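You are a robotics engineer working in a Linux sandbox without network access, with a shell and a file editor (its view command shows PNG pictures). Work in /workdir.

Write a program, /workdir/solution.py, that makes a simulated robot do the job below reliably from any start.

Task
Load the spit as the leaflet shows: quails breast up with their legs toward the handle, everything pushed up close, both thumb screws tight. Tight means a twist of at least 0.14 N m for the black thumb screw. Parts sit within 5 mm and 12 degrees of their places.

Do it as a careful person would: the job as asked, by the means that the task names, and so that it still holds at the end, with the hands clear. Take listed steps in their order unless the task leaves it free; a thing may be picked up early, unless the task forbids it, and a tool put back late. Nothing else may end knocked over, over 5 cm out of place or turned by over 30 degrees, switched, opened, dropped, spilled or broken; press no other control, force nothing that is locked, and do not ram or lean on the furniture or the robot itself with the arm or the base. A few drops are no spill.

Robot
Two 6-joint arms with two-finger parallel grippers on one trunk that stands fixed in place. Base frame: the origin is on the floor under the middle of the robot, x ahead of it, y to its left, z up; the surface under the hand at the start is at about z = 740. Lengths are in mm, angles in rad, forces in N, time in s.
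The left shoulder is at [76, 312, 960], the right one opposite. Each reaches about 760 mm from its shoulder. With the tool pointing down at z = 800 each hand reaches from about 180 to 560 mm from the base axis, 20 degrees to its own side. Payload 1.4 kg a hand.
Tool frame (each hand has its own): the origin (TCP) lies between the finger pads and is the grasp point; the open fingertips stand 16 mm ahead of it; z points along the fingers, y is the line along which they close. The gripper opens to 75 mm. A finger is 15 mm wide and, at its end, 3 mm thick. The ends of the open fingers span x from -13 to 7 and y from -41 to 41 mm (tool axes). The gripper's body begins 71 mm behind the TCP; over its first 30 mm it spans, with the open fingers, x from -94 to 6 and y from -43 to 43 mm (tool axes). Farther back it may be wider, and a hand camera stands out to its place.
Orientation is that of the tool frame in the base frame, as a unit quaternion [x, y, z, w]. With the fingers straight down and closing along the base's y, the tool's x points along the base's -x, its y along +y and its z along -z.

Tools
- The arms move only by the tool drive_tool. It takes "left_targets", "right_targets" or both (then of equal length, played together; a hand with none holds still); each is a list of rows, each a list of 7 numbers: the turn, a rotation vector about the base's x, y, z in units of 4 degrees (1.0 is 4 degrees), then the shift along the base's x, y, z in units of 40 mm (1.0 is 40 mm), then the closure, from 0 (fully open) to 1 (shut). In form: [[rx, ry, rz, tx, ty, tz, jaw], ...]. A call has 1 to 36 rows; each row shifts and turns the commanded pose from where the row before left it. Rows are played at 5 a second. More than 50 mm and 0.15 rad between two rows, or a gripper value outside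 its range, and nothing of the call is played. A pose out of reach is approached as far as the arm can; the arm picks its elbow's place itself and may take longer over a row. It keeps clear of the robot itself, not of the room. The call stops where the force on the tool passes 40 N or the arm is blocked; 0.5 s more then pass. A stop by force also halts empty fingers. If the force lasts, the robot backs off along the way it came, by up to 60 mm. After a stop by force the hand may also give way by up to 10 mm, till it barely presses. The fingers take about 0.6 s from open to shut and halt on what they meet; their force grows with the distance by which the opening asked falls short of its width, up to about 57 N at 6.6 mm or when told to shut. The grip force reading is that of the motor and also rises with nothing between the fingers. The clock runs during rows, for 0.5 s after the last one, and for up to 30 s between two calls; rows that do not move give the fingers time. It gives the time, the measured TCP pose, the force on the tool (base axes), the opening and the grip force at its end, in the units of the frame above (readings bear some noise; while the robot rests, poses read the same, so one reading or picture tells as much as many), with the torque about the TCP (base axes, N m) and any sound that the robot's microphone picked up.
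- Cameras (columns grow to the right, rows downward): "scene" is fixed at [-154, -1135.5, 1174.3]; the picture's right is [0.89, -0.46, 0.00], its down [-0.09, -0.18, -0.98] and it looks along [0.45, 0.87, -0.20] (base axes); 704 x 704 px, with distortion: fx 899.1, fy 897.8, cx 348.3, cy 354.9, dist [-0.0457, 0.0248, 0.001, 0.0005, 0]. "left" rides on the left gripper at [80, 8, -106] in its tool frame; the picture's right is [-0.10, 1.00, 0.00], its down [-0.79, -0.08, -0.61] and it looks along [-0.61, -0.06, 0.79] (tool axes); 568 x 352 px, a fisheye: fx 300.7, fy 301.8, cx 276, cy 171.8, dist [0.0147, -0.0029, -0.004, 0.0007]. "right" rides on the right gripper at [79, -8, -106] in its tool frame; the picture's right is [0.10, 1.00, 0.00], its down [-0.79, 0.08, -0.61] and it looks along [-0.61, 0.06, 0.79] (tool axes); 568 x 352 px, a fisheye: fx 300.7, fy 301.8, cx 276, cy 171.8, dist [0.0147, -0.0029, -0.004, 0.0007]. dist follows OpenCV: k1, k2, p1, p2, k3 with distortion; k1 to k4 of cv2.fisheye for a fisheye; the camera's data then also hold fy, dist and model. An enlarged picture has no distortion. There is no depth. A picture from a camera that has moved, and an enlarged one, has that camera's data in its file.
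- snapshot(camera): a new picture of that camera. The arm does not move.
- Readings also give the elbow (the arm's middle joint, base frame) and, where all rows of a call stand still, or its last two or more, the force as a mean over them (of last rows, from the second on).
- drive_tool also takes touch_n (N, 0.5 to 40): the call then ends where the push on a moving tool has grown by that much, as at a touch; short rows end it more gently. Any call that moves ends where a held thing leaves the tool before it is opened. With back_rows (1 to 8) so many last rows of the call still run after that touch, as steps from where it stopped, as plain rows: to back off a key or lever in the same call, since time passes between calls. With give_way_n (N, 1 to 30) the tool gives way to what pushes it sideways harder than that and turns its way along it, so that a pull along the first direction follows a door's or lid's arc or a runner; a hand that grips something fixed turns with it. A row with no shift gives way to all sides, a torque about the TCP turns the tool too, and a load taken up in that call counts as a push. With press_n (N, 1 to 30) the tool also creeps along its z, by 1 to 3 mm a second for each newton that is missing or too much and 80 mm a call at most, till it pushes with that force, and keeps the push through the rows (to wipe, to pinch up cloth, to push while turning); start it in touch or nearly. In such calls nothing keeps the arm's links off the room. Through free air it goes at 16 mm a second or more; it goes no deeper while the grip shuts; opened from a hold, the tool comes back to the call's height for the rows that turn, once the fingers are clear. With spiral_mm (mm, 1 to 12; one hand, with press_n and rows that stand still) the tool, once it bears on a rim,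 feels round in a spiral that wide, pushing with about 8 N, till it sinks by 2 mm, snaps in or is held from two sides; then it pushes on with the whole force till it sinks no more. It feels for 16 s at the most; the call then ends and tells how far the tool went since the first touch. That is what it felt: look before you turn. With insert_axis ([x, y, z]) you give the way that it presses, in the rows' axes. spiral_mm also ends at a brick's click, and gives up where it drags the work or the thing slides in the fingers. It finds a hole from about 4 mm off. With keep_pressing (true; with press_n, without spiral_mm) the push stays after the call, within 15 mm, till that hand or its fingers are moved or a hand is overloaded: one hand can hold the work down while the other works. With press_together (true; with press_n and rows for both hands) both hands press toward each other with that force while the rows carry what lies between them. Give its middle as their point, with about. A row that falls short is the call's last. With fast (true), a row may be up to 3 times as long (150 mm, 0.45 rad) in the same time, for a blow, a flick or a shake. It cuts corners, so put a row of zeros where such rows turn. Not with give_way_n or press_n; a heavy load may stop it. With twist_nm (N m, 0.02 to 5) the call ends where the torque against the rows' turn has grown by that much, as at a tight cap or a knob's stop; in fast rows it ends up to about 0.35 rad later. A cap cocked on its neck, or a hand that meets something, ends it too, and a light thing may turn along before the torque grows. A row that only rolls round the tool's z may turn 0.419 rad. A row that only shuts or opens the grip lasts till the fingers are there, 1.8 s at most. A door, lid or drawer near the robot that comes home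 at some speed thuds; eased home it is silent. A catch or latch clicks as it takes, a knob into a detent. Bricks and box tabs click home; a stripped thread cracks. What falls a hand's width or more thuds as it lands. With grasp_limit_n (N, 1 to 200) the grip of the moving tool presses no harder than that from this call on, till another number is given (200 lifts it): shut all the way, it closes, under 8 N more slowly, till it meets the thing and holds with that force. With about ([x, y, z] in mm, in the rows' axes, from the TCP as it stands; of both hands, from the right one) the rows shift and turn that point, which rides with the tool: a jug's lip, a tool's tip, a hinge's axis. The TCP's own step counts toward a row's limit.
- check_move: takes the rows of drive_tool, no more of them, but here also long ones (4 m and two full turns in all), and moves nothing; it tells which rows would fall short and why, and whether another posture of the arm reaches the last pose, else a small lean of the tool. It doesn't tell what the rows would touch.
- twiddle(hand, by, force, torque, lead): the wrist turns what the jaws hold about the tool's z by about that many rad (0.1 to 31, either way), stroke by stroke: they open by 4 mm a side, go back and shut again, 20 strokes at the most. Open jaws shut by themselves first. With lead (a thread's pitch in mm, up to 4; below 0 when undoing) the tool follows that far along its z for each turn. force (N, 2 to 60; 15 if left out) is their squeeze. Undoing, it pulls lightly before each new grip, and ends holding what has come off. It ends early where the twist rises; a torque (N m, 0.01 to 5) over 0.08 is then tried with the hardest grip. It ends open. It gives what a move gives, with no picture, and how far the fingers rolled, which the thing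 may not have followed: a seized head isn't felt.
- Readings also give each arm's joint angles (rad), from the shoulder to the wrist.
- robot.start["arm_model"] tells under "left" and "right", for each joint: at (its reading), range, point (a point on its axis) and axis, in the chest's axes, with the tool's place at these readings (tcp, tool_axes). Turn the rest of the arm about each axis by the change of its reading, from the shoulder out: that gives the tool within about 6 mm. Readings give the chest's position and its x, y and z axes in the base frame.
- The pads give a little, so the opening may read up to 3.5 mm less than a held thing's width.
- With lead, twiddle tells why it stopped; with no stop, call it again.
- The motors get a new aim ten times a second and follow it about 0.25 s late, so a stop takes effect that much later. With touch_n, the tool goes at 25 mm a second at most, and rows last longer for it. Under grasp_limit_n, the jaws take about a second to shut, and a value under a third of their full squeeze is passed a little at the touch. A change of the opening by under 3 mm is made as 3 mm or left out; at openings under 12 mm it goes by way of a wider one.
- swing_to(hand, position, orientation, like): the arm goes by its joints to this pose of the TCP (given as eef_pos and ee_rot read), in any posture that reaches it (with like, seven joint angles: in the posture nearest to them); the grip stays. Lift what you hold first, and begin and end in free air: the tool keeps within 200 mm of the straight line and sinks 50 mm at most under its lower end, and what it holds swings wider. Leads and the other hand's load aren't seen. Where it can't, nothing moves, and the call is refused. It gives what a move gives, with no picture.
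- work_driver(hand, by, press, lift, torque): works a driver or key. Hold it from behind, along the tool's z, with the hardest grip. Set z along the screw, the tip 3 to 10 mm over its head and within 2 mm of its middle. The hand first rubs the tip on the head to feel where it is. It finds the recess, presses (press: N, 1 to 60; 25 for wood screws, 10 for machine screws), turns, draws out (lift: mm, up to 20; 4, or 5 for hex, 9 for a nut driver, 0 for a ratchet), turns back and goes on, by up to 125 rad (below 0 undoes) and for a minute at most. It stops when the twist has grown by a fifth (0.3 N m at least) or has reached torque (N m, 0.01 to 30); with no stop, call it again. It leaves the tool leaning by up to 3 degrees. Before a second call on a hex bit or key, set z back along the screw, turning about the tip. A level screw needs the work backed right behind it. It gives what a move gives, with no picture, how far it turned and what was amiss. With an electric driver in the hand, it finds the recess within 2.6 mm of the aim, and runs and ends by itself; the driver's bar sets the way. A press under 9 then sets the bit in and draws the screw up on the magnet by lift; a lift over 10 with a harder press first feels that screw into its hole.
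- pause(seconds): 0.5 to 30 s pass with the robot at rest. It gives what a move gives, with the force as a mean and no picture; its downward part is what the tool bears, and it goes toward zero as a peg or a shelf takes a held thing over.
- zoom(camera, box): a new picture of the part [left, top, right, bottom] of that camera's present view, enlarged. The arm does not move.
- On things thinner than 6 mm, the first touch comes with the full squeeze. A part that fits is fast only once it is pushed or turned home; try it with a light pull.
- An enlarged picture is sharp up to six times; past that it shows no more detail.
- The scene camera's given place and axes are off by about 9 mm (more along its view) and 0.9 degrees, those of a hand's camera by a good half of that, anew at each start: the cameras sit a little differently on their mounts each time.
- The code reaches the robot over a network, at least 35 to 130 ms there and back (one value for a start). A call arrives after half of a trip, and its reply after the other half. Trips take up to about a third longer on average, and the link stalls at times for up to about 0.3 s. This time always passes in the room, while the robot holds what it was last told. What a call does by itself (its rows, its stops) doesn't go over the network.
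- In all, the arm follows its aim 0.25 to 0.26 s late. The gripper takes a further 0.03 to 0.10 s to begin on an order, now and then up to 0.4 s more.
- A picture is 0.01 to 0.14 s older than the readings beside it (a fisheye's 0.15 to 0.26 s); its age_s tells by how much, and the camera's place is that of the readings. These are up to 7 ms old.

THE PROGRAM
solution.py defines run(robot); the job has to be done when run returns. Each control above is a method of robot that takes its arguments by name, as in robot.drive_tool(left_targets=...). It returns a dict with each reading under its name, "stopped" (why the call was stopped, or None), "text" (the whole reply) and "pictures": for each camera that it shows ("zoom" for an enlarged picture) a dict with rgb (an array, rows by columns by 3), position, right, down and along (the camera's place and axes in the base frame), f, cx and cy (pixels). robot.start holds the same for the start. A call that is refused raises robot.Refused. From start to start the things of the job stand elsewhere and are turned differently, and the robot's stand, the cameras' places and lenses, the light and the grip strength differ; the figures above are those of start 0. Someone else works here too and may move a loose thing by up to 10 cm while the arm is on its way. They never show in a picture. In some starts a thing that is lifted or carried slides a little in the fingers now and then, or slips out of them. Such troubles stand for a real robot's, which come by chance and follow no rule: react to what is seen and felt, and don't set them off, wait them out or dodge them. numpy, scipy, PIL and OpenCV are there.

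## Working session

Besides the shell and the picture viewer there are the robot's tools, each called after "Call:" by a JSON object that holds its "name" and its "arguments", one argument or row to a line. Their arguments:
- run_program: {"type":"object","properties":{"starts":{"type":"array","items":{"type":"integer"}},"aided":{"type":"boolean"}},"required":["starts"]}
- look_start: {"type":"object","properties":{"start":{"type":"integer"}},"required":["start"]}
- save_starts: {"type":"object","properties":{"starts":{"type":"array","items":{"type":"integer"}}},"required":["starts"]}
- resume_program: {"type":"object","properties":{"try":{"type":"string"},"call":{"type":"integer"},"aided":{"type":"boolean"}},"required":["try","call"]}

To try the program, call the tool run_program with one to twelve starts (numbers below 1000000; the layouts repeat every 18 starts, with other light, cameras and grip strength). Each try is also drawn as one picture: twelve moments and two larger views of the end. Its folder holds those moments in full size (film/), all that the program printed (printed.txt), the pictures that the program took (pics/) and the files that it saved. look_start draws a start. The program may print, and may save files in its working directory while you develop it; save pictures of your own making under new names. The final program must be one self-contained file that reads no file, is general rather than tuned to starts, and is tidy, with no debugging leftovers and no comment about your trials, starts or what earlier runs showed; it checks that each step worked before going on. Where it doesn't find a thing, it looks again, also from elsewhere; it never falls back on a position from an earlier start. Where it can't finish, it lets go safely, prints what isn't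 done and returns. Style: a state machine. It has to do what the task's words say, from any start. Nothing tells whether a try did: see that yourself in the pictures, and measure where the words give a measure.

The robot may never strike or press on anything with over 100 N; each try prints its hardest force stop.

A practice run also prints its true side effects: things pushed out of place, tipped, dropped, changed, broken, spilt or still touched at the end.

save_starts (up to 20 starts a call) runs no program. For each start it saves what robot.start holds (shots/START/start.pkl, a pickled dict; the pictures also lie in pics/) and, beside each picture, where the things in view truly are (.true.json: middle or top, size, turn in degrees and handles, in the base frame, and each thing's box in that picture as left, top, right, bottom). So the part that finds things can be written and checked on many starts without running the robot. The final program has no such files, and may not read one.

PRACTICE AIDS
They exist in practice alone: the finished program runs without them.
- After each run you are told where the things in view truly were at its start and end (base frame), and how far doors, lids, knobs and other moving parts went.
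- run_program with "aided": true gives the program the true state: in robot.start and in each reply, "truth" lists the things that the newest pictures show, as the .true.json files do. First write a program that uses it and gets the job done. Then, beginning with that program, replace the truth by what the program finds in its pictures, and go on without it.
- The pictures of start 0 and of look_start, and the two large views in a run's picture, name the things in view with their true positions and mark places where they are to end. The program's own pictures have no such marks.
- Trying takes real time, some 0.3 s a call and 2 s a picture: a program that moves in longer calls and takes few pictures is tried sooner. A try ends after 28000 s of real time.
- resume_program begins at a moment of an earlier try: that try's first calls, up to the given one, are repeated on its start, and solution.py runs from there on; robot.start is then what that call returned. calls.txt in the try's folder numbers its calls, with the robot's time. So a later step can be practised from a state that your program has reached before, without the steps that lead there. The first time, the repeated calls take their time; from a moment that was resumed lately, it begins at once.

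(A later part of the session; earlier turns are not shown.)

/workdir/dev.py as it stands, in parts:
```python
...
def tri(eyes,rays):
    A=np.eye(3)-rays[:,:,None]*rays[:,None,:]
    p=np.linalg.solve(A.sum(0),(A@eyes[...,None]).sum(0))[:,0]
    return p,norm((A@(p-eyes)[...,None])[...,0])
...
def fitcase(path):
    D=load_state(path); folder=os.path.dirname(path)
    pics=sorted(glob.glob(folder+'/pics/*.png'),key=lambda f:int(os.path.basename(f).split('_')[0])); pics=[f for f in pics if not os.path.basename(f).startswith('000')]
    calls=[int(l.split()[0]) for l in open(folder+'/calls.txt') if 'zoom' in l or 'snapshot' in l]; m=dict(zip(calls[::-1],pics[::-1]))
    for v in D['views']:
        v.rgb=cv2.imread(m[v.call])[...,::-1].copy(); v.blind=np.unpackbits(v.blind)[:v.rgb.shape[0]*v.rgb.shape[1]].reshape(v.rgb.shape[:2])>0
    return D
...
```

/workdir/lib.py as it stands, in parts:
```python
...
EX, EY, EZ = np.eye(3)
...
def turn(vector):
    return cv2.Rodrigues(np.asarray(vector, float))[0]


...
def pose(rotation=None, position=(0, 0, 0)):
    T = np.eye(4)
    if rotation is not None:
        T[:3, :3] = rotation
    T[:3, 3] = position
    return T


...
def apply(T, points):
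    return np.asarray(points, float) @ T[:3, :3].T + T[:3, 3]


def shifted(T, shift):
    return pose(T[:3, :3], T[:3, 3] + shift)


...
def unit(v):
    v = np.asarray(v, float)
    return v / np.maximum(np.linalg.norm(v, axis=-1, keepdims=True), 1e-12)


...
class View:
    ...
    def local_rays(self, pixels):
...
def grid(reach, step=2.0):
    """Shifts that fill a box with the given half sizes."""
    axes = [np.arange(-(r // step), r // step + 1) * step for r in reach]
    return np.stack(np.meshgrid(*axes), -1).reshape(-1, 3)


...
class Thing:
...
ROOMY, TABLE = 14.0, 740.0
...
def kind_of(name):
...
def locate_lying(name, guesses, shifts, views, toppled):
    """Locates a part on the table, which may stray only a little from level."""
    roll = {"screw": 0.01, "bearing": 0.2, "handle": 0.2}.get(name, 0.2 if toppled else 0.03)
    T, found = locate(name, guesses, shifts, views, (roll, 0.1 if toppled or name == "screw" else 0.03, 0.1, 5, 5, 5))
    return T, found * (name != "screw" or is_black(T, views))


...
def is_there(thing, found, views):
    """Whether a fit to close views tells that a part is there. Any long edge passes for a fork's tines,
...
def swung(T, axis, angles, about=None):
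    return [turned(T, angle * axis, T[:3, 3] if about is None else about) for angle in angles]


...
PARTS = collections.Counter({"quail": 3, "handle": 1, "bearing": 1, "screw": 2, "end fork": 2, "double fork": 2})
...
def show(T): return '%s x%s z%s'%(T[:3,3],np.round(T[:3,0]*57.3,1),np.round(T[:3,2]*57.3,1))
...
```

```bash
cd /workdir && ./S 055 50 1160 2700 110 | grep "identify 3\|STATE search" | head -50; ls runs/055_start50/f11* ; cat dev.py; cat exp_common.py
```

```text
1260   identify 3 [550.5 283.2] 2 0.19 end fork [551.2 254.2 744.0] x[-3.4 57.2 -0.1] z[-0.0 0.1 57.3] TRUE [5
1270   identify 3 [797.2 -55.6] 2 0.22 end fork [802.3 -46.6 756.3] x[7.3 -56.8 -1.4] z[0.0 -1.4 57.3] TRUE [5
1285   identify 3 [596.0 -156.0] 2 0.18 double fork [591.9 -172.0 755.0] x[-56.9 6.9 0.3] z[0.3 0.3 57.3] TRUE
1294   identify 3 [562.0 -170.0] 2 0.19 end fork [572.3 -168.7 754.6] x[1.2 57.3 0.5] z[0.0 -0.5 57.3] TRUE [5
1313 STATE search double fork
1415   identify 3 [549.9 284.2] 2 0.31 double fork [550.9 288.5 740.7] x[-1.5 -57.3 0.5] z[-0.6 0.5 57.3] TRUE
1424   identify 3 [589.1 330.6] 2 0.34 double fork [582.2 330.4 751.8] x[-57.3 0.3 -0.1] z[-0.1 0.1 57.3] TRUE
1434   identify 3 [598.0 -156.0] 2 0.22 double fork [592.8 -161.6 760.6] x[-56.7 7.9 1.5] z[7.8 56.7 -3.2] TRU
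1444   identify 3 [434.0 -128.0] 2 0.14 end fork [436.2 -124.2 753.0] x[29.3 -49.3 -0.5] z[0.3 -0.3 57.3] TRUE
1463 STATE search double fork
1566   identify 3 [550.4 284.3] 2 0.20 end fork [553.9 290.4 740.9] x[-5.4 57.0 -0.2] z[0.4 0.2 57.3] TRUE [59
1579   identify 3 [400.4 -121.3] 2 0.00 double fork [387.2 -125.1 742.8] x[-55.1 -15.6 -1.1] z[-15.6 55.1 0.2]
1588   identify 3 [596.0 -158.0] 2 0.20 end fork [571.1 -170.6 764.0] x[57.2 2.9 -0.2] z[0.1 0.8 57.3] TRUE [5
1608 STATE search double fork
1710   identify 3 [549.9 283.5] 2 0.31 double fork [549.8 285.4 752.5] x[-0.2 57.3 -0.6] z[0.1 0.6 57.3] TRUE 
1720   identify 3 [581.9 330.9] 2 0.28 double fork [584.1 327.3 747.9] x[-57.3 0.2 0.0] z[0.0 -0.6 57.3] TRUE 
1730   identify 3 [598.0 -156.0] 2 0.19 double fork [587.9 -171.4 744.4] x[55.1 15.8 0.5] z[15.8 -55.1 -0.7] T
1739   identify 3 [568.0 -162.0] 2 0.21 end fork [571.6 -169.4 753.8] x[3.5 57.2 -0.2] z[-0.4 0.2 57.3] TRUE [
1759 STATE search double fork
1862   identify 3 [597.4 331.1] 2 0.00 double fork [587.0 327.2 739.7] x[-57.3 0.3 0.4] z[0.4 0.1 57.3] TRUE [
1872   identify 3 [465.1 -170.1] 2 0.48 double fork [468.1 -177.7 745.9] x[17.5 -54.5 1.4] z[-54.4 -17.4 4.7] 
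1882   identify 3 [548.9 296.6] 2 0.21 double fork [548.8 299.1 750.2] x[-4.4 -57.1 -0.4] z[0.7 -0.5 57.3] TRU
1892   identify 3 [594.0 -156.0] 2 0.17 end fork [604.5 -157.7 749.3] x[-55.5 -14.2 0.7] z[0.7 0.2 57.3] TRUE 
1901   identify 3 [570.0 -160.0] 2 0.18 double fork [589.1 -161.7 763.3] x[1.0 57.3 -0.5] z[57.2 -1.1 -3.2] TR
1921 STATE search double fork
2023   identify 3 [550.3 285.1] 2 0.36 double fork [550.4 285.9 750.4] x[-0.1 57.3 0.1] z[0.0 -0.1 57.3] TRUE 
2032   identify 3 [593.7 331.3] 2 0.32 double fork [592.2 331.5 751.0] x[57.3 0.2 0.5] z[-0.5 -0.0 57.3] TRUE 
2042   identify 3 [576.0 -158.0] 2 0.21 double fork [595.5 -153.0 748.1] x[-0.3 -57.3 1.4] z[-57.2 0.2 -3.8] T
2061 STATE search double fork
2165   identify 3 [550.5 283.0] 2 0.19 end fork [552.4 255.3 741.9] x[57.3 0.1 0.1] z[-0.1 -0.1 57.3] TRUE [59
2178   identify 3 [594.0 -158.0] 2 0.18 double fork [574.8 -165.8 768.5] x[39.3 -41.7 0.4] z[-41.3 -38.9 8.1] 
2197 STATE search double fork
2299   identify 3 [550.4 299.8] 2 0.00 double fork [540.5 285.0 741.7] x[0.6 -57.3 0.6] z[-57.0 -0.7 -6.1] TRU
2312   identify 3 [460.9 -154.2] 2 0.49 double fork [472.6 -185.9 744.8] x[17.3 -54.6 -0.1] z[-54.6 -17.3 2.3]
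2321   identify 3 [395.0 -122.4] 2 0.36 double fork [385.7 -125.4 744.4] x[-55.1 -15.7 -1.2] z[-15.8 55.1 1.8]
2341 STATE search double fork
2444   identify 3 [549.2 283.1] 2 0.29 double fork [548.9 285.0 750.3] x[-1.6 57.3 -1.1] z[-0.3 1.1 57.3] TRUE
2454   identify 3 [463.5 -166.1] 2 0.45 double fork [462.7 -159.8 745.3] x[17.5 -54.5 1.5] z[-54.4 -17.4 4.2] 
2465   identify 3 [584.6 330.9] 2 0.00 double fork [585.3 327.8 739.3] x[-57.3 1.2 1.4] z[1.3 -0.8 57.3] TRUE 
2485 STATE search double fork
2588   identify 3 [549.9 283.6] 2 0.22 end fork [553.8 290.0 740.9] x[-4.8 57.1 -0.1] z[0.4 0.1 57.3] TRUE [59
2601   identify 3 [459.4 -153.1] 2 0.27 end fork [458.9 -171.0 754.3] x[15.7 -55.1 0.3] z[0.3 0.4 57.3] TRUE [
2610   identify 3 [596.0 -158.0] 2 0.17 double fork [594.0 -163.9 744.7] x[-1.8 57.3 -0.2] z[0.5 0.2 57.3] TRU
runs/055_start50/f1116_fit_at_spot_do.pkl
runs/055_start50/f1116_fit_at_spot_en.pkl
runs/055_start50/f1129_fit_at_spot.jpg
runs/055_start50/f1129_fit_at_spot_do.pkl
runs/055_start50/f1129_fit_at_spot_en.pkl
runs/055_start50/f1138_fit_at_spot_do.pkl
runs/055_start50/f1138_fit_at_spot_en.pkl
runs/055_start50/f1144_fit_on_rod.jpg
runs/055_start50/f1144_fit_on_rod_do.pkl
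runs/055_start50/f1150_fit_on_rod.jpg
runs/055_start50/f1150_fit_on_rod_do.pkl
runs/055_start50/f1156_fit_on_rod.jpg
runs/055_start50/f1156_fit_on_rod_do.pkl
import os; os.environ.setdefault('OMP_NUM_THREADS','1')
from lib import *
import pickle,mont,sys,time
np.set_printoptions(precision=1,suppress=True,linewidth=220)
def V(d):
    v=View.__new__(View); v.__dict__.update(d); v._slopes={}; v.maps={}; return v
def tri(eyes,rays):
    A=np.eye(3)-rays[:,:,None]*rays[:,None,:]
    p=np.linalg.solve(A.sum(0),(A@eyes[...,None]).sum(0))[:,0]
    return p,norm((A@(p-eyes)[...,None])[...,0])
def load(run): return pickle.load(open(f'/workdir/runs/{run}/out.pkl','rb'))
def ip(u): return tuple(int(round(x)) for x in u)
class Fake: pass
def arms_of(D):
    rb=Fake(); rb.start=D['start']; arms=[Arm(rb,'left',1),Arm(rb,'right',-1)]
    for a in arms: a.calibration=D['cal'][a.name]
    return arms
def draw(v,items,scale=1):
    im=cv2.resize(v.rgb[...,::-1],None,fx=scale,fy=scale,interpolation=cv2.INTER_CUBIC)
    for shape,T in items:
        p,u,n=edges_in_view(shape,T,v)
        for a in u: cv2.circle(im,ip((a+.5)*scale*8-4),8,(0,0,255),-1,cv2.LINE_AA,3)
    return im
def flat(p,yaw): return pose(turn([0,0,yaw]),p)
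def yawof(T): return np.degrees(np.arctan2(T[1,0],T[0,0]))
def fit_each(shape,T,vs,spread):
    """fit per view shifts by moving each camera sideways"""
    out=[]
    for v in vs:
        Ti,f=fit(shape,T,[v],[1e-3]*3+[6,6,6],spans=(6,6,4,2.5,1.5,1,.8),view_slack=.01)
        d=Ti[:3,3]-T[:3,3]; ray=unit(T[:3,3]-v.eye); out.append(((d-ray*(d@ray)),d@ray,f))
    return out
def edge_score(shape,T,vs):
    tot=0;n=0
    for v in vs:
        Ti,_=fit(shape,T,[v],[.01]*3+[2,2,2],spans=(1.5,.8,.6),view_slack=.01)
        p,u,nn=edges_in_view(shape,Ti,v); s=v.scale(T[:3,3]); o,c=edge_offsets(v,u,nn,1.0*s)
        tot+=(c*np.exp(-(o/s/.35)**2)).sum(); n+=len(o)
    return tot/n
def tune(make,p,sets,step=.5,rounds=2):
    p=dict(p); sc=lambda p:np.mean([edge_score(make(**p),T,vs) for T,vs in sets]); best=sc(p)
    for r in range(rounds):
        for k in p:
            for s in (step,-step):
                while True:
                    q=dict(p); q[k]+=s; v=sc(q)
                    if v<=best: break
                    p,best=q,v
        print(round(best,3),p,flush=True); step/=2
    return p

import glob
def fitcase(path):
    D=load_state(path); folder=os.path.dirname(path)
    pics=sorted(glob.glob(folder+'/pics/*.png'),key=lambda f:int(os.path.basename(f).split('_')[0])); pics=[f for f in pics if not os.path.basename(f).startswith('000')]
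    calls=[int(l.split()[0]) for l in open(folder+'/calls.txt') if 'zoom' in l or 'snapshot' in l]; m=dict(zip(calls[::-1],pics[::-1]))
    for v in D['views']:
        v.rgb=cv2.imread(m[v.call])[...,::-1].copy(); v.blind=np.unpackbits(v.blind)[:v.rgb.shape[0]*v.rgb.shape[1]].reshape(v.rgb.shape[:2])>0
    return D
def job_at(t):
    f=min(glob.glob('/workdir/state/*.pkl')+glob.glob('/workdir/old/state043/*.pkl'),key=lambda f:abs(float(os.path.basename(f).split('_')[0])-t)); return load_state(f)[1][0]
def jobs(run):
    out={}
    for l in open(f'/workdir/runs/{run}/log.txt'):
        if ' CHECK ' in l:
            w=l.split(); c=int(w[w.index('call')+1]); t=float(w[-1])
            for f in glob.glob('/workdir/state/%.1f_*.pkl'%t):
                k,(j,s)=load_state(f)
                if k==c: out[c]=(j,s)
    return out

import pickle,time,os,sys,glob,traceback
np.set_printoptions(precision=1,suppress=True,linewidth=220,formatter={'float_kind':lambda x:'%.1f'%x})
def flat(p,yaw): return pose(turn([0,0,yaw]),p)
def show(T): return '%s x%s z%s'%(T[:3,3],np.round(T[:3,0]*57.3,1),np.round(T[:3,2]*57.3,1))
def dif(A,B):
    d=difference(A,B); return 'r%s d%s'%(d[:3]*57.3,d[3:])
def overlay(v,items=()):
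    im=v.rgb[...,::-1].copy()
    for shape,T in items:
        for a in edges_in_view(shape,T,v)[1]: cv2.circle(im,tuple(int(x) for x in a*8),8,(0,0,255),-1,cv2.LINE_AA,3)
    return im
def pic(name,v,items=()): cv2.imwrite(name+'.png',overlay(v,items))
def montage(ims,n=3,size=400,name='m.png'):
    m=[cv2.resize(cv2.imread(i) if isinstance(i,str) else i if isinstance(i,np.ndarray) else i.rgb[...,::-1],(size,size)) for i in ims]; m+=[m[0]*0]*(-len(m)%n)
    cv2.imwrite(name,np.vstack([np.hstack(m[i:i+n]) for i in range(0,len(m),n)]))
SPENT=collections.defaultdict(lambda:np.zeros(3)); LOG=[]; ROBOT=[None]
def log(*a):
    r=ROBOT[0]
    with open('log.txt','a') as f: print('%4d'%(r.calls if r else 0),*a,file=f)
class Proxy:
    def __init__(s,r,calls=0): s.r=r; s.calls=calls; s.start=r.start; s.Refused=r.Refused; s.last=s.read=r.start; s.truth=r.start.get('truth',[]); ROBOT[0]=s
    def __getattr__(s,n):
        f=getattr(s.r,n)
        def g(**k):
            s.calls+=1; t0=time.time(); before=s.last.get('time',0); s.last=f(**k); SPENT[n]+=np.array([1,time.time()-t0,s.last.get('time',before)-before])
            if 'left_width' in s.last: s.read=s.last
            if s.last.get('truth'): s.truth=s.last['truth']
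            odd={a:b for a,b in s.last.items() if (a=='stopped' and b) or 'reach' in a or 'sound' in a or 'hear' in a}
            if odd: log('!!',n,str(odd)[:250])
            return s.last
        return g
def save(path,obj):
    class P(pickle.Pickler):
        def persistent_id(s,o):
            if isinstance(o,Proxy): return 'robot'
            if isinstance(o,type) and globals().get(o.__name__) is o: return o.__name__
            if isinstance(o,Shape):
                for k,v in globals().items():
                    if v is o: return k
    with open(path,'wb') as f: P(f,2).dump(obj)
def load_state(path,robot=None):
    class U(pickle.Unpickler):
        def persistent_load(s,p): return robot if p=='robot' else globals()[p]
    return U(open(path,'rb')).load()
def key_of(r): return '%.1f_%d'%(r['time'],round(sum(r['left_joint angles'])*1e3+sum(r['right_joint angles'])*1e3))
def checkpoint(robot,name,state):
    r=robot.last if 'left_joint angles' in robot.last else robot.pause(seconds=.5)
    save('/workdir/state/%s.pkl'%key_of(r),(robot.calls,state)); log('CHECK',name,'call',robot.calls,'t',r['time'])
def restore(robot):
    p=Proxy(robot)
    if robot.start['time']<1: return p,None
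    path='/workdir/state/%s.pkl'%key_of(robot.start)
    if not os.path.exists(path):
        path=min(glob.glob('/workdir/state/*.pkl'),key=lambda f:abs(float(os.path.basename(f).split('_')[0])-robot.start['time'])+.1*abs(int(f[:-4].split('_')[1])-int(key_of(robot.start).split('_')[1]))); print('nearest',path,key_of(robot.start))
    p.calls,state=load_state(path,p); return p,state
TRUE_NAME={'bearing':'bearing','end fork':'end fork','double fork':'double','quail':'raw quail','handle':'handle','screw':'black'}
EEF={0:(248.3,483.6),1:(290.1,418.7),2:(265.7,457.6),3:(290.6,410.6),4:(247.5,479.0),5:(289.2,425.9),6:(303.5,134.8),7:(273.7,456.1),8:(298.5,155.8),9:(308.0,303.0),10:(272.8,440.9),11:(282.5,424.5),12:(270.3,446.4),13:(259.7,461.7),14:(293.0,410.8),15:(295.4,159.8),16:(275.2,447.1),17:(279.7,427.4)}
def which_start(robot): return next((k for k,p in EEF.items() if norm(np.subtract(robot.start['left_eef_pos'][:2],p))<.3),-1)
def true_of(name,P):
    c=[t for t in ROBOT[0].truth if TRUE_NAME.get(name,name) in t['name']]
    return min(c,key=lambda t:norm(np.array(t['centre'])-P)) if c else None
def true_near(name,P):
    c=[t for t in ROBOT[0].truth if TRUE_NAME.get(name,name) in t['name']] if ROBOT[0] else []
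    if not c: return ''
    t=min(c,key=lambda t:norm(np.array(t['centre'])-P)); return 'TRUE %s y%d t%d'%([int(x) for x in t['centre']],t['yaw'],t['tilt'])
def spy():
    G=globals()
    def wrap(owner,name,after):
        f=owner[name] if isinstance(owner,dict) else getattr(owner,name)
        def g(*a,**k):
            t0=time.time(); r=f(*a,**k); after(r,time.time()-t0,*a,**k); return r
        owner.__setitem__(name,g) if isinstance(owner,dict) else setattr(owner,name,g)
    def located(r,dt,name,guesses,shifts,views,spread):
        T,f=r; who=sys._getframe(2).f_code.co_name
        if who in('locate_lying','slipped','locate_across'): who=sys._getframe(3).f_code.co_name
        if who not in('fit_at_spot','take_stock') or (len(guesses)<9 and f>.35 and len(views)<4): log(' ',who,name,'%.2f'%f,T[:3,3],'y%.1f'%np.degrees(np.arctan2(T[1,0],T[0,0])),dif(inverse(guesses[len(guesses)//2*(who=='fit_at_spot')])@T,np.eye(4)),true_near(name,T[:3,3]))
        if len(views)>3: return
        if who in('<genexpr>','seen_miss'): who='miss%d%s'%(views[0].call%10,name[0])
        thin=[copy.copy(v) for v in views]
        for v in thin: v.rgb=None; v.blind=np.packbits(v.blind)
        if hasattr(views[0],'call') and (who!='fit_at_spot' or len(guesses)<9): save('f%04d_%s_%s.pkl'%(ROBOT[0].calls,who,name[:2]),dict(name=name,guesses=guesses,shifts=shifts.astype(np.float32),views=thin,spread=spread,T=T,f=f,truth=true_near(name,T[:3,3])))
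        if who=='fit_at_spot' and (len(guesses)>9 or f<.4): return
        cv2.imwrite('f%04d_%s.jpg'%(ROBOT[0].calls,who),np.hstack([cv2.resize(overlay(v,[(kind_of(name).shape,T)]),(400,400)) for v in views[:3]]))
    wrap(G,'locate',located)
    def searched(r,dt,shape,guesses,shifts,views,*a,**k):
        if shape in(COLLAR,ROD_END):
            log('  gauge fit %.2f'%r[1]); cv2.imwrite('f%04d_gauge.jpg'%ROBOT[0].calls,np.hstack([cv2.resize(overlay(v,[(shape,r[0])]),(400,400)) for v in views[:3]]))
    wrap(G,'search',searched)
    wrap(G,'wrong_way_round',lambda r,dt,*a:log('  wrong way',r))
    wrap(G,'bore_fits',lambda r,dt,*a:log('  socket',np.array(r).ravel()*100))
    wrap(G,'is_black',lambda r,dt,T,vs:log('  not black',T[:3,3],true_near('screw',T[:3,3])) if not r and len(vs)<4 else 0)
    wrap(Arm,'_view',lambda v,dt,*a:setattr(v,'call',ROBOT[0].calls))
    wrap(Arm,'slide',lambda r,dt,arm,start,d,dist,limit,*a,**k:log('  slide',arm.name,'%.1f/%.1f'%(r,dist),dif(arm.tool,shifted(start,r*d)),arm.width))
    wrap(Arm,'settle',lambda r,dt,arm,goal,tol=1,*a,**k:log('  settle miss %.1f'%r,dif(arm.tool,goal),sys._getframe(2).f_code.co_name) if r>1.5*tol else 0)
    wrap(Loader,'rod_error',lambda r,dt,*a:log('  rod_error',r))
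    wrap(Loader,'sight',lambda r,dt,j,arm:log('  sight',show(j.on_rod(arm.held_pose)),'roll %.0f'%(57.3*j.roll(arm.held_pose))))
    wrap(Loader,'best_reach',lambda r,dt,j,thing,o,s,goal,*a:log('  best_reach',r[0].name,show(r[1].T),'from %.0f to %.0f goal %.0f'%(s,r[2],goal),'%.1fs'%dt))
    wrap(G,'plan_transfer',lambda r,dt,*a:log('  transfer',r[0].arm.name,'c%.1f'%r[0].cost,show(r[0].grip.T),'to',show(r[1]),'%.1fs'%dt))
    wrap(Hands,'take',lambda r,dt,j,arm,thing,o,**k:log('  took',arm.name,thing.name,arm.width,show(o.T)))
    wrap(G,'best_mount',lambda r,dt,*a:log('  best_mount %.1f'%r[0],a[1].name,a[1].place) if sys._getframe(2).f_code.co_name in('fetch','clear') else 0)
    wrap(Finder,'identify',lambda r,dt,j,spot,names,vs:log('  identify',len(vs),spot[:2],len(names),'%.2f'%r[0],r[1].name,show(r[1].T),true_near(r[1].name,r[1].place)) if r[0]>.4 or len(vs)==3 else 0)
    wrap(Finder,'measure_rod',lambda r,dt,j:log('  rod',show(j.rod.T),j.length))
    wrap(Loader,'measure_on_rod',lambda r,dt,j,ts,*a:[log('  on rod',t.name,show(j.on_rod(t.T)),'roll %.0f'%(57.3*j.roll(t.T)),true_near(t.name,t.place)) for t in ts])
    wrap(Screwer,'measure_screw',lambda r,dt,j,t,f:log('  sunk %.1f'%r,show(t.T),show(f.T),true_near('screw',t.place)))
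    wrap(Screwer,'best_swing',lambda r,dt,*a:log('  swing',r[0].name,show(r[1].T),r[2:],'%.1fs'%dt))
    wrap(Screwer,'best_azimuth',lambda r,dt,*a:log('  azimuth',r) if sys._getframe(2).f_code.co_name=='hover' else 0)
    wrap(Screwer,'seen_miss',lambda r,dt,j,arm,f:log('  MISS',r,'tip',apply(arm.held_pose,SCREW_REACH*EX),'lines',*[unit(f.place+21*EZ-(a.tool@a.mount)[:3,3])*57.3 for a in (arm,arm.partner)],arm.width,true_near('screw',arm.held_pose[:3,3])))
    wrap(Hands,'drag',lambda r,dt,j,arm,t,tool,sh:log('  dragged',t.name,arm.name,show(tool),sh,t.place))
    follow=Arm.follow
    def followed(arm,path,*a,**k):
        b=arm.tool; before=arm.motors; follow(arm,path,*a,**k)
        with open('lag.txt','a') as f: print(ROBOT[0].calls,arm.side,int(k.get('load') is not None or bool(a) or bool(arm.stopped)),int(arm.held is not None),len(path),*('%.4f'%x for x in np.r_[before,arm.motors,arm.aim,arm.way,path[-1],arm.q,arm.strain]),sys._getframe(1).f_code.co_name,sys._getframe(2).f_code.co_name,file=f)
        if 'twist_nm' in k: log('  stroke',dif(arm.tool,b),np.array(ROBOT[0].read[arm.name+'_torque'])*100,arm.width,arm.stopped)
    Arm.follow=followed
    let_go=Hands.let_go
    def letting(j,arm,spare):
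        t=arm.held; up=t.name=='quail' and j.rod and j.on_spit(arm.held_pose)
        log('  let_go',t.name,show(j.on_rod(arm.held_pose)))
        if up and ROBOT[0].truth: ROBOT[0].snapshot(camera=arm.name); log('    before',true_near(t.name,arm.held_pose[:3,3]),'rod',j.rod.place,j.slot(j.station(arm.held_pose))[:3,3])
        let_go(j,arm,spare)
        if up and ROBOT[0].truth: ROBOT[0].snapshot(camera=arm.name); log('    after',true_near(t.name,t.place))
    Hands.let_go=letting
    trouble=Trouble.__init__
    def troubled(e,*a):
        trouble(e,*a); log('TROUBLE',type(e).__name__,*a,[f.name for f in traceback.extract_stack()[-9:-1] if f.name not in('g','enter','run')])
    Trouble.__init__=troubled
View.__setstate__=lambda s,d:s.__dict__.update({k:v for k,v in d.items() if k not in('_slopes','maps')})
```

```bash
cd /workdir && cat > t70.py <<'EOF'
from dev import *
def leaning(name):
    kind=kind_of(name); out=[]
    for rest in kind.rests[:2]:
        for pitch in np.r_[1:7,-6:0]*np.pi/12:
            T=pose(turn(pitch*EY))@rest
            if all(T[2,:3]@(o@a)[2,:3]<0.99 for o in out+kind.rests for a in kind.alike):
                out.append(shifted(T,-apply(T,kind.shape.corners)[:,2].min()*EZ))
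    return out
def fit_lean(name,spot,views):
    guesses=[pose(turn(yaw*EZ),spot)@rest for rest in leaning(name) for yaw in np.arange(24)*np.pi/12]
    T,f=locate_lying(name,guesses,grid([30,30,6]),views,True)
    T2,f2=locate_lying(name,[b for a in swung(T,EZ,(0,-.1,.1)) for b in swung(a,unit(np.cross(EZ,T[:3,0])),(0,-.09,.09))],grid([8,8,4]),views,True)
    return max((f,T),(f2,T2),key=lambda r:r[0])
name=sys.argv[1]; print({n:len(leaning(n)) for n in PARTS})
for f in sorted(glob.glob('runs/055_start50/f*_fit_at_spot_do.pkl'))[int(sys.argv[2])::int(sys.argv[3])]:
    D=fitcase(f)
    if len(D['views'])!=3: continue
    vs=D['views']; spot=tri(np.array([v.eye for v in vs]),np.array([v.T[:3,:3]@v.local_rays(v.size/2) for v in vs]))[0]; spot[2]=TABLE
    t=time.time(); s,T=fit_lean(name,spot,vs); th=Thing(name,kind_of(name).shape,T)
    print(f[17:22],spot[:2],'was %.2f now %.2f'%(D['f'],s),is_there(th,s,vs),show(T),'%.1fs'%(time.time()-t),flush=True)
EOF
(timeout 550 python t70.py "double fork" 0 2 > m1.txt 2>&1 & timeout 550 python t70.py "double fork" 1 2 > m2.txt 2>&1; wait); sort m1.txt m2.txt
```

```text
f0101 [399.7  87.3] was 0.66 now 0.59 True [397.6  88.7 754.1] x[ 34.5 -45.6  -3.1] z[ 2.1 -2.3 57.2] 2.3s
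f0110 [516.7 470. ] was 0.32 now 0.34 False [520.4 471.  747.7] x[ 45.9 -34.3  -0.5] z[ 0.3 -0.4 57.3] 2.2s
f0119 [639.6   6.3] was 0.37 now 0.35 False [628.7  15.9 746. ] x[ 28.  -49.7  -5.9] z[ 4.3 -4.3 57. ] 2.2s
f0129 [ 538.5 -457.2] was 0.34 now 0.34 False [ 550.5 -436.   749.9] x[ 19.6 -53.1  -9. ] z[-53.9 -19.3  -3.1] 2.5s
f0139 [643.2 104.4] was 0.57 now 0.44 False [633.7 105.1 750.6] x[-53.4 -20.7  -1.3] z[ 0.1 -3.9 57.2] 2.5s
f0934 [ 564.2 -262.7] was 0.07 now 0.10 False [ 561.  -238.6  785.5] x[ -4.9  29.5 -48.9] z[56.7  8.1 -0.8] 2.3s
f0949 [ 539.5 -261.9] was 0.50 now 0.31 False [ 505.4 -283.4  761.8] x[ 19.9 -53.3  -7. ] z[-53.4 -20.4   4.1] 2.6s
f0958 [ 475.1 -184.4] was 0.49 now 0.30 False [ 461.8 -192.   753. ] x[-19.9  53.6  -4.3] z[-3.3  3.4 57.1] 2.4s
f0967 [ 675.7 -371.7] was 0.25 now 0.35 False [ 693.7 -372.7  749.5] x[-30.6 -48.4  -1.9] z[-4.2  0.4 57.1] 2.3s
f0976 [ 429.7 -369.9] was 0.46 now 0.37 False [ 423.5 -392.4  750.1] x[ 13.9 -54.6 -10.5] z[-55.5 -14.1   0.1] 2.3s
f0985 [ 462.8 -385.8] was 0.39 now 0.30 False [ 429.1 -413.3  755. ] x[ 14.1 -52.6 -17.7] z[-55.3 -15.    0.4] 2.3s
f0994 [ 671.7 -143.7] was 0.13 now 0.11 False [ 634.7 -158.2  766.2] x[-49.1   0.1 -29.6] z[ 0.7 57.3 -1. ] 2.4s
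f1003 [ 629.3 -154.7] was 0.14 now 0.15 False [ 625.7 -150.6  787.3] x[-13.4  -0.4 -55.7] z[-1.7 57.3 -0. ] 2.2s
f1012 [ 476.4 -235.4] was 0.44 now 0.42 False [ 481.6 -217.1  747.1] x[-15.5  54.9  -5.8] z[55.2 15.3 -3. ] 2.3s
f1116 [552.5 286.9] was 0.27 now 0.27 False [537.2 292.1 756.5] x[  2.5 -55.2 -15.2] z[-56.8  -0.4  -7.7] 2.8s
f1129 [ 458.4 -151. ] was 0.42 now 0.28 False [ 461.5 -161.5  748.9] x[ 19.  -53.8  -5.4] z[-54.1 -19.   -1. ] 2.7s
f1138 [ 572.4 -154.6] was 0.19 now 0.68 True [ 571.6 -168.8  779.1] x[-17.9  -0.7 -54.4] z[-54.3  -2.8  17.9] 2.5s
f1260 [553.4 284.6] was 0.18 now 0.18 False [540.7 294.8 759.9] x[  0.8 -55.9 -12.7] z[-57.2  -1.4   2.4] 3.3s
f1270 [775.5 -73.8] was 0.60 now 0.35 False [784.  -69.7 785.1] x[  5.2  12.9 -55.6] z[-16.2  53.9  11. ] 2.2s
f1285 [ 603.3 -156. ] was 0.18 now 0.72 True [ 571.2 -168.8  779.7] x[-18.4  -0.7 -54.3] z[-54.2  -2.1  18.4] 2.8s
f1294 [ 562.4 -165.7] was 0.16 now 0.61 True [ 571.6 -167.9  778.4] x[-19.1  -1.3 -54. ] z[-53.9  -2.4  19.2] 2.7s
f1415 [552.9 285.2] was 0.18 now 0.21 False [540.2 292.3 755.6] x[-0.9 56.7 -8.2] z[57.3  1.   0.5] 3.1s
f1424 [590.7 335.1] was 0.26 now 0.23 False [607.7 327.4 749.7] x[ 55.4   0.5 -14.6] z[14.4  8.4 54.8] 2.6s
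f1434 [ 605.1 -156.1] was 0.22 now 0.70 True [ 570.9 -168.6  779.5] x[-17.9  -0.6 -54.4] z[-54.4  -1.9  17.9] 2.6s
f1444 [ 433.6 -128.6] was 0.41 now 0.29 False [ 460.2 -152.3  757. ] x[ 19.7 -53.2  -7.8] z[-53.8 -19.8  -1.1] 2.7s
f1566 [553.7 285.5] was 0.18 now 0.20 False [540.4 291.9 763.5] x[ -0.6 -53.9 -19.3] z[-57.3   0.8  -0.6] 3.0s
f1579 [ 399.9 -121.3] was 0.40 now 0.34 False [ 389.7 -127.7  751.4] x[-54.5 -14.3 -10.2] z[-15.   55.2   3.2] 2.7s
f1588 [ 599.1 -156.7] was 0.16 now 0.70 True [ 570.4 -168.7  780.8] x[-18.4  -0.7 -54.3] z[-54.2  -2.5  18.4] 2.4s
f1710 [552.9 287. ] was 0.26 now 0.29 False [537.  293.9 759.4] x[  2.1 -56.4 -10.1] z[-57.   -1.2  -5.5] 3.0s
f1720 [585.4 333.7] was 0.24 now 0.25 False [581.3 318.6 778.1] x[  5.9   1.3 -57. ] z[  9.9 -56.4  -0.3] 2.4s
f1730 [ 605.3 -156.3] was 0.19 now 0.70 True [ 571.1 -168.8  779.4] x[-16.8  -1.1 -54.8] z[-54.7  -2.4  16.9] 2.4s
f1739 [ 568.6 -157.6] was 0.19 now 0.67 True [ 571.  -168.6  780. ] x[-18.3  -0.8 -54.3] z[-54.2  -2.8  18.3] 2.5s
f1862 [603.1 328.4] was 0.23 now 0.19 False [612.7 308.6 788.5] x[  2.3 -14.4 -55.4] z[-56.3 -10.8   0.5] 2.6s
f1872 [ 465.3 -170. ] was 0.48 now 0.34 False [ 465.8 -173.3  760.7] x[ 15.2 -54.2 -11. ] z[-55.2 -14.9  -2.9] 2.5s
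f1882 [551.1 297.7] was 0.19 now 0.23 False [554.8 295.8 741.4] x[  8.5 -53.1 -19.7] z[  2.  -19.6  53.8] 3.0s
f1892 [ 599.7 -157.6] was 0.14 now 0.63 True [ 570.4 -169.2  779.9] x[-17.5  -0.6 -54.6] z[-54.5  -2.8  17.5] 2.5s
f1901 [ 570.9 -154.4] was 0.16 now 0.68 True [ 571.1 -169.3  780.3] x[-18.2  -0.9 -54.3] z[-54.2  -3.   18.2] 2.6s
f2023 [552.4 288.9] was 0.27 now 0.32 False [579.  306.6 792.9] x[  0.4  -0.  -57.3] z[41.9 39.1  0.3] 3.1s
f2032 [596.3 330.9] was 0.18 now 0.19 False [594.1 314.8 781.5] x[ -1.1   0.6 -57.3] z[ 27.7 -50.1  -1.1] 2.7s
f2042 [ 578.6 -163.4] was 0.21 now 0.64 True [ 570.1 -168.2  779. ] x[-18.2  -1.4 -54.3] z[-54.2  -3.   18.2] 2.6s
f2165 [553.5 284.1] was 0.20 now 0.19 False [541.5 293.4 765.4] x[ -0.5 -53.8 -19.8] z[-57.3   0.8  -0.6] 3.0s
f2178 [ 598.6 -160.3] was 0.18 now 0.65 True [ 571.1 -170.   779.6] x[-17.3  -0.4 -54.6] z[-54.6  -1.5  17.3] 2.5s
f2299 [554.1 303.3] was 0.21 now 0.25 False [548.5 316.  784.7] x[  8.8   0.1 -56.6] z[ -0.5 -57.3  -0.2] 2.8s
f2312 [ 459.7 -149.1] was 0.49 now 0.27 False [ 460.7 -152.5  758. ] x[ 13.8 -53.9 -13.6] z[-55.4 -14.4   1. ] 2.6s
f2321 [ 393.9 -123.6] was 0.35 now 0.27 False [ 393.1 -128.2  755.4] x[53.2 20.1 -6.9] z[ 20.  -53.6  -2.1] 2.7s
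f2444 [552.1 286.7] was 0.26 now 0.27 False [537.3 293.  760.2] x[ 1.2 56.5 -9.6] z[57.  -0.2  5.6] 3.1s
f2454 [ 464.2 -166.5] was 0.45 now 0.31 False [ 465.2 -168.1  757.3] x[ 14.2 -53.4 -15.2] z[-55.  -15.7   3.8] 2.7s
f2465 [589.4 328.7] was 0.27 now 0.29 False [602.8 326.8 743.3] x[56.9  0.8 -6.4] z[ 6.3  4.1 56.8] 2.6s
f2588 [553.2 284.9] was 0.16 now 0.21 False [540.1 287.7 755.7] x[-1.  56.8 -7.2] z[57.3  1.  -0.2] 3.1s
f2601 [ 461.  -151.5] was 0.36 now 0.31 False [ 458.4 -181.1  757.9] x[ -5.   54.3 -17.5] z[57.1  5.1 -0.4] 2.6s
f2610 [ 605.9 -152.3] was 0.16 now 0.69 True [ 569.4 -169.3  780.4] x[-18.   -1.4 -54.4] z[-54.3  -3.3  18. ] 2.7s
{'quail': 22, 'handle': 22, 'bearing': 10, 'screw': 9, 'end fork': 21, 'double fork': 11}
{'quail': 22, 'handle': 22, 'bearing': 10, 'screw': 9, 'end fork': 21, 'double fork': 11}
```

```bash
cd /workdir && (timeout 560 python t70.py "handle" 0 1 > m1.txt 2>&1 & (timeout 280 python t70.py "end fork" 0 2; timeout 280 python t70.py "quail" 0 3) > m2.txt 2>&1; wait); awk '{for(i=1;i<=NF;i++) if($i=="now" && $(i+1)>0.27) print}' m1.txt; wc -l m1.txt; echo; awk '/quail/{print} {for(i=1;i<=NF;i++) if($i=="now" && $(i+1)>0.27) print}' m2.txt; wc -l m2.txt
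```

```text
f0129 [ 538.5 -457.2] was 0.34 now 0.28 False [ 529.1 -436.4  765. ] x[ 26.8 -46.5 -20.2] z[-22.6 -31.4  42.2] 3.7s
f0958 [ 475.1 -184.4] was 0.49 now 0.28 False [ 455.9 -203.3  772.7] x[  5.9 -51.   25.4] z[ 9.7 26.  50.1] 3.4s
f0967 [ 675.7 -371.7] was 0.25 now 0.37 True [ 696.3 -367.5  756. ] x[-35.8 -44.4   5.4] z[ 3.1  4.4 57. ] 3.5s
f1116 [552.5 286.9] was 0.27 now 0.28 False [576.4 303.  789.8] x[-0.5 -0.8 57.3] z[57.1 -4.7  0.4] 3.9s
f1270 [775.5 -73.8] was 0.60 now 0.37 True [801.8 -80.8 799.8] x[ -2.1 -12.   56. ] z[18.5 52.9 12.1] 2.7s
f1424 [590.7 335.1] was 0.26 now 0.28 False [582.5 303.5 794.1] x[ 0.1 -0.5 57.3] z[ -1.7 -57.3  -0.5] 2.9s
f1579 [ 399.9 -121.3] was 0.40 now 0.29 False [ 416.7 -143.3  789.2] x[ 29.5  26.5 -41.4] z[21.6 36.4 38.7] 3.1s
f1862 [603.1 328.4] was 0.23 now 0.46 True [601.5 303.2 789.6] x[-0.1  0.2 57.3] z[ 17.2 -54.7   0.2] 3.3s
f1872 [ 465.3 -170. ] was 0.48 now 0.28 False [ 444.4 -162.8  759.7] x[ -1.5  53.6 -20.3] z[44.5 13.8 33.4] 3.0s
f1882 [551.1 297.7] was 0.19 now 0.34 False [579.6 306.8 791.7] x[-0.2  0.3 57.3] z[56.9 -6.4  0.3] 3.5s
f2032 [596.3 330.9] was 0.18 now 0.32 False [584.6 308.1 787.3] x[ 0.9  0.4 57.3] z[-13.2 -55.8   0.6] 3.1s
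f2299 [554.1 303.3] was 0.21 now 0.29 False [577.2 305.8 792. ] x[-0.1 -0.1 57.3] z[ 54.2 -18.5   0.1] 3.2s
f2312 [ 459.7 -149.1] was 0.49 now 0.29 False [ 447.5 -160.5  755.2] x[ -1.4  53.7 -19.9] z[ 0.3 19.9 53.7] 3.3s
f2465 [589.4 328.7] was 0.27 now 0.38 True [600.1 303.4 793.5] x[  0.4  -0.4 -57.3] z[ -6.4 -56.9   0.3] 3.3s
f2588 [553.2 284.9] was 0.16 now 0.56 True [581.3 260.4 787.8] x[ 0.2 -0.2 57.3] z[57.  -6.1 -0.2] 3.8s
52 m1.txt

{'quail': 22, 'handle': 22, 'bearing': 10, 'screw': 9, 'end fork': 21, 'double fork': 11}
f0101 [399.7  87.3] was 0.66 now 0.49 False [401.5  83.4 752.3] x[-34.3  45.9   2.1] z[ 0.2 -2.5 57.2] 3.8s
f0119 [639.6   6.3] was 0.37 now 0.60 True [630.3  11.2 749.6] x[-26.7  50.7   0.4] z[ 1.3  0.2 57.3] 3.6s
f0139 [643.2 104.4] was 0.57 now 0.35 False [626.3 103.5 754.4] x[54.3 16.5 -7.8] z[ 7.9  1.  56.7] 4.3s
f0958 [ 475.1 -184.4] was 0.49 now 0.32 False [ 470.6 -185.7  750.6] x[-15.   54.9  -6.8] z[55.3 14.9 -1.9] 3.9s
f1012 [ 476.4 -235.4] was 0.44 now 0.32 False [ 483.3 -231.   752.8] x[-14.   55.2  -6.7] z[55.5 13.6 -3.8] 3.7s
f1129 [ 458.4 -151. ] was 0.42 now 0.29 False [ 465.5 -191.1  753.8] x[ 22.8 -51.6 -10. ] z[-51.3 -24.2   7.8] 3.9s
f1285 [ 603.3 -156. ] was 0.18 now 0.43 False [ 572.3 -168.4  785.3] x[-17.1  -1.2 -54.7] z[-54.6  -2.6  17.2] 4.1s
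f1434 [ 605.1 -156.1] was 0.22 now 0.41 False [ 569.  -168.2  776.5] x[-17.8  -0.7 -54.5] z[-54.4  -2.6  17.8] 3.8s
f1588 [ 599.1 -156.7] was 0.16 now 0.39 False [ 570.7 -168.3  785.4] x[-16.7  -0.7 -54.8] z[-54.8  -2.   16.7] 3.7s
f1720 [585.4 333.7] was 0.24 now 0.28 False [582.  316.9 791.9] x[  1.4   0.  -57.3] z[  0.4 -57.3   0. ] 3.6s
f1739 [ 568.6 -157.6] was 0.19 now 0.41 False [ 570.8 -168.4  786.1] x[-17.   -0.5 -54.7] z[-54.6  -3.7  17. ] 3.9s
f1872 [ 465.3 -170. ] was 0.48 now 0.30 False [ 469.6 -200.1  754.8] x[ 24.5 -50.4 -11.7] z[-51.5 -25.1   0.1] 4.0s
f1892 [ 599.7 -157.6] was 0.14 now 0.44 True [ 571.1 -169.3  784.8] x[-16.1  -0.6 -55. ] z[-54.9  -3.   16.1] 3.7s
f2042 [ 578.6 -163.4] was 0.21 now 0.37 False [ 571.4 -168.1  783.3] x[-18.1  -1.2 -54.4] z[-54.3  -2.7  18.1] 3.7s
f2178 [ 598.6 -160.3] was 0.18 now 0.39 False [ 571.2 -169.3  784.2] x[-15.4  -0.9 -55.2] z[-55.1  -3.4  15.4] 3.8s
f2312 [ 459.7 -149.1] was 0.49 now 0.28 False [ 456.8 -170.4  758.4] x[ -2.6  53.5 -20.4] z[57.2  1.6 -3.3] 3.9s
f2465 [589.4 328.7] was 0.27 now 0.28 False [589.9 326.1 744.1] x[-56.6   2.5  -8.8] z[-8.5  5.3 56.4] 3.5s
f2601 [ 461.  -151.5] was 0.36 now 0.31 False [ 466.3 -180.7  750.7] x[ 23.8 -51.2  -9.7] z[-52.  -24.2   0.3] 3.4s
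{'quail': 22, 'handle': 22, 'bearing': 10, 'screw': 9, 'end fork': 21, 'double fork': 11}
f1116 [552.5 286.9] was 0.27 now 0.68 True [587.1 286.4 779.3] x[ 14.7  -0.7 -55.4] z[ 18.1 -54.1   5.5] 7.8s
f1260 [553.4 284.6] was 0.18 now 0.34 False [570.1 284.8 787.4] x[-22.1 -12.1  51.5] z[45.8 23.4 25.2] 8.7s
f1720 [585.4 333.7] was 0.24 now 0.32 False [568.8 322.2 777.9] x[11.7 38.2 41.1] z[-10.5 -39.7  40. ] 9.1s
f1862 [603.1 328.4] was 0.23 now 0.38 True [590.9 289.6 790.5] x[ 2.   9.3 56.5] z[ -5.8 -56.2   9.5] 8.1s
f2032 [596.3 330.9] was 0.18 now 0.48 True [593.  296.2 781.3] x[ 2.9 12.9 55.8] z[-15.2 -53.7  13.2] 7.7s
f2465 [589.4 328.7] was 0.27 now 0.36 False [572.7 320.  787.5] x[15.5 33.2 44.1] z[ -9.5 -43.5  36.1] 7.3s
46 m2.txt
```

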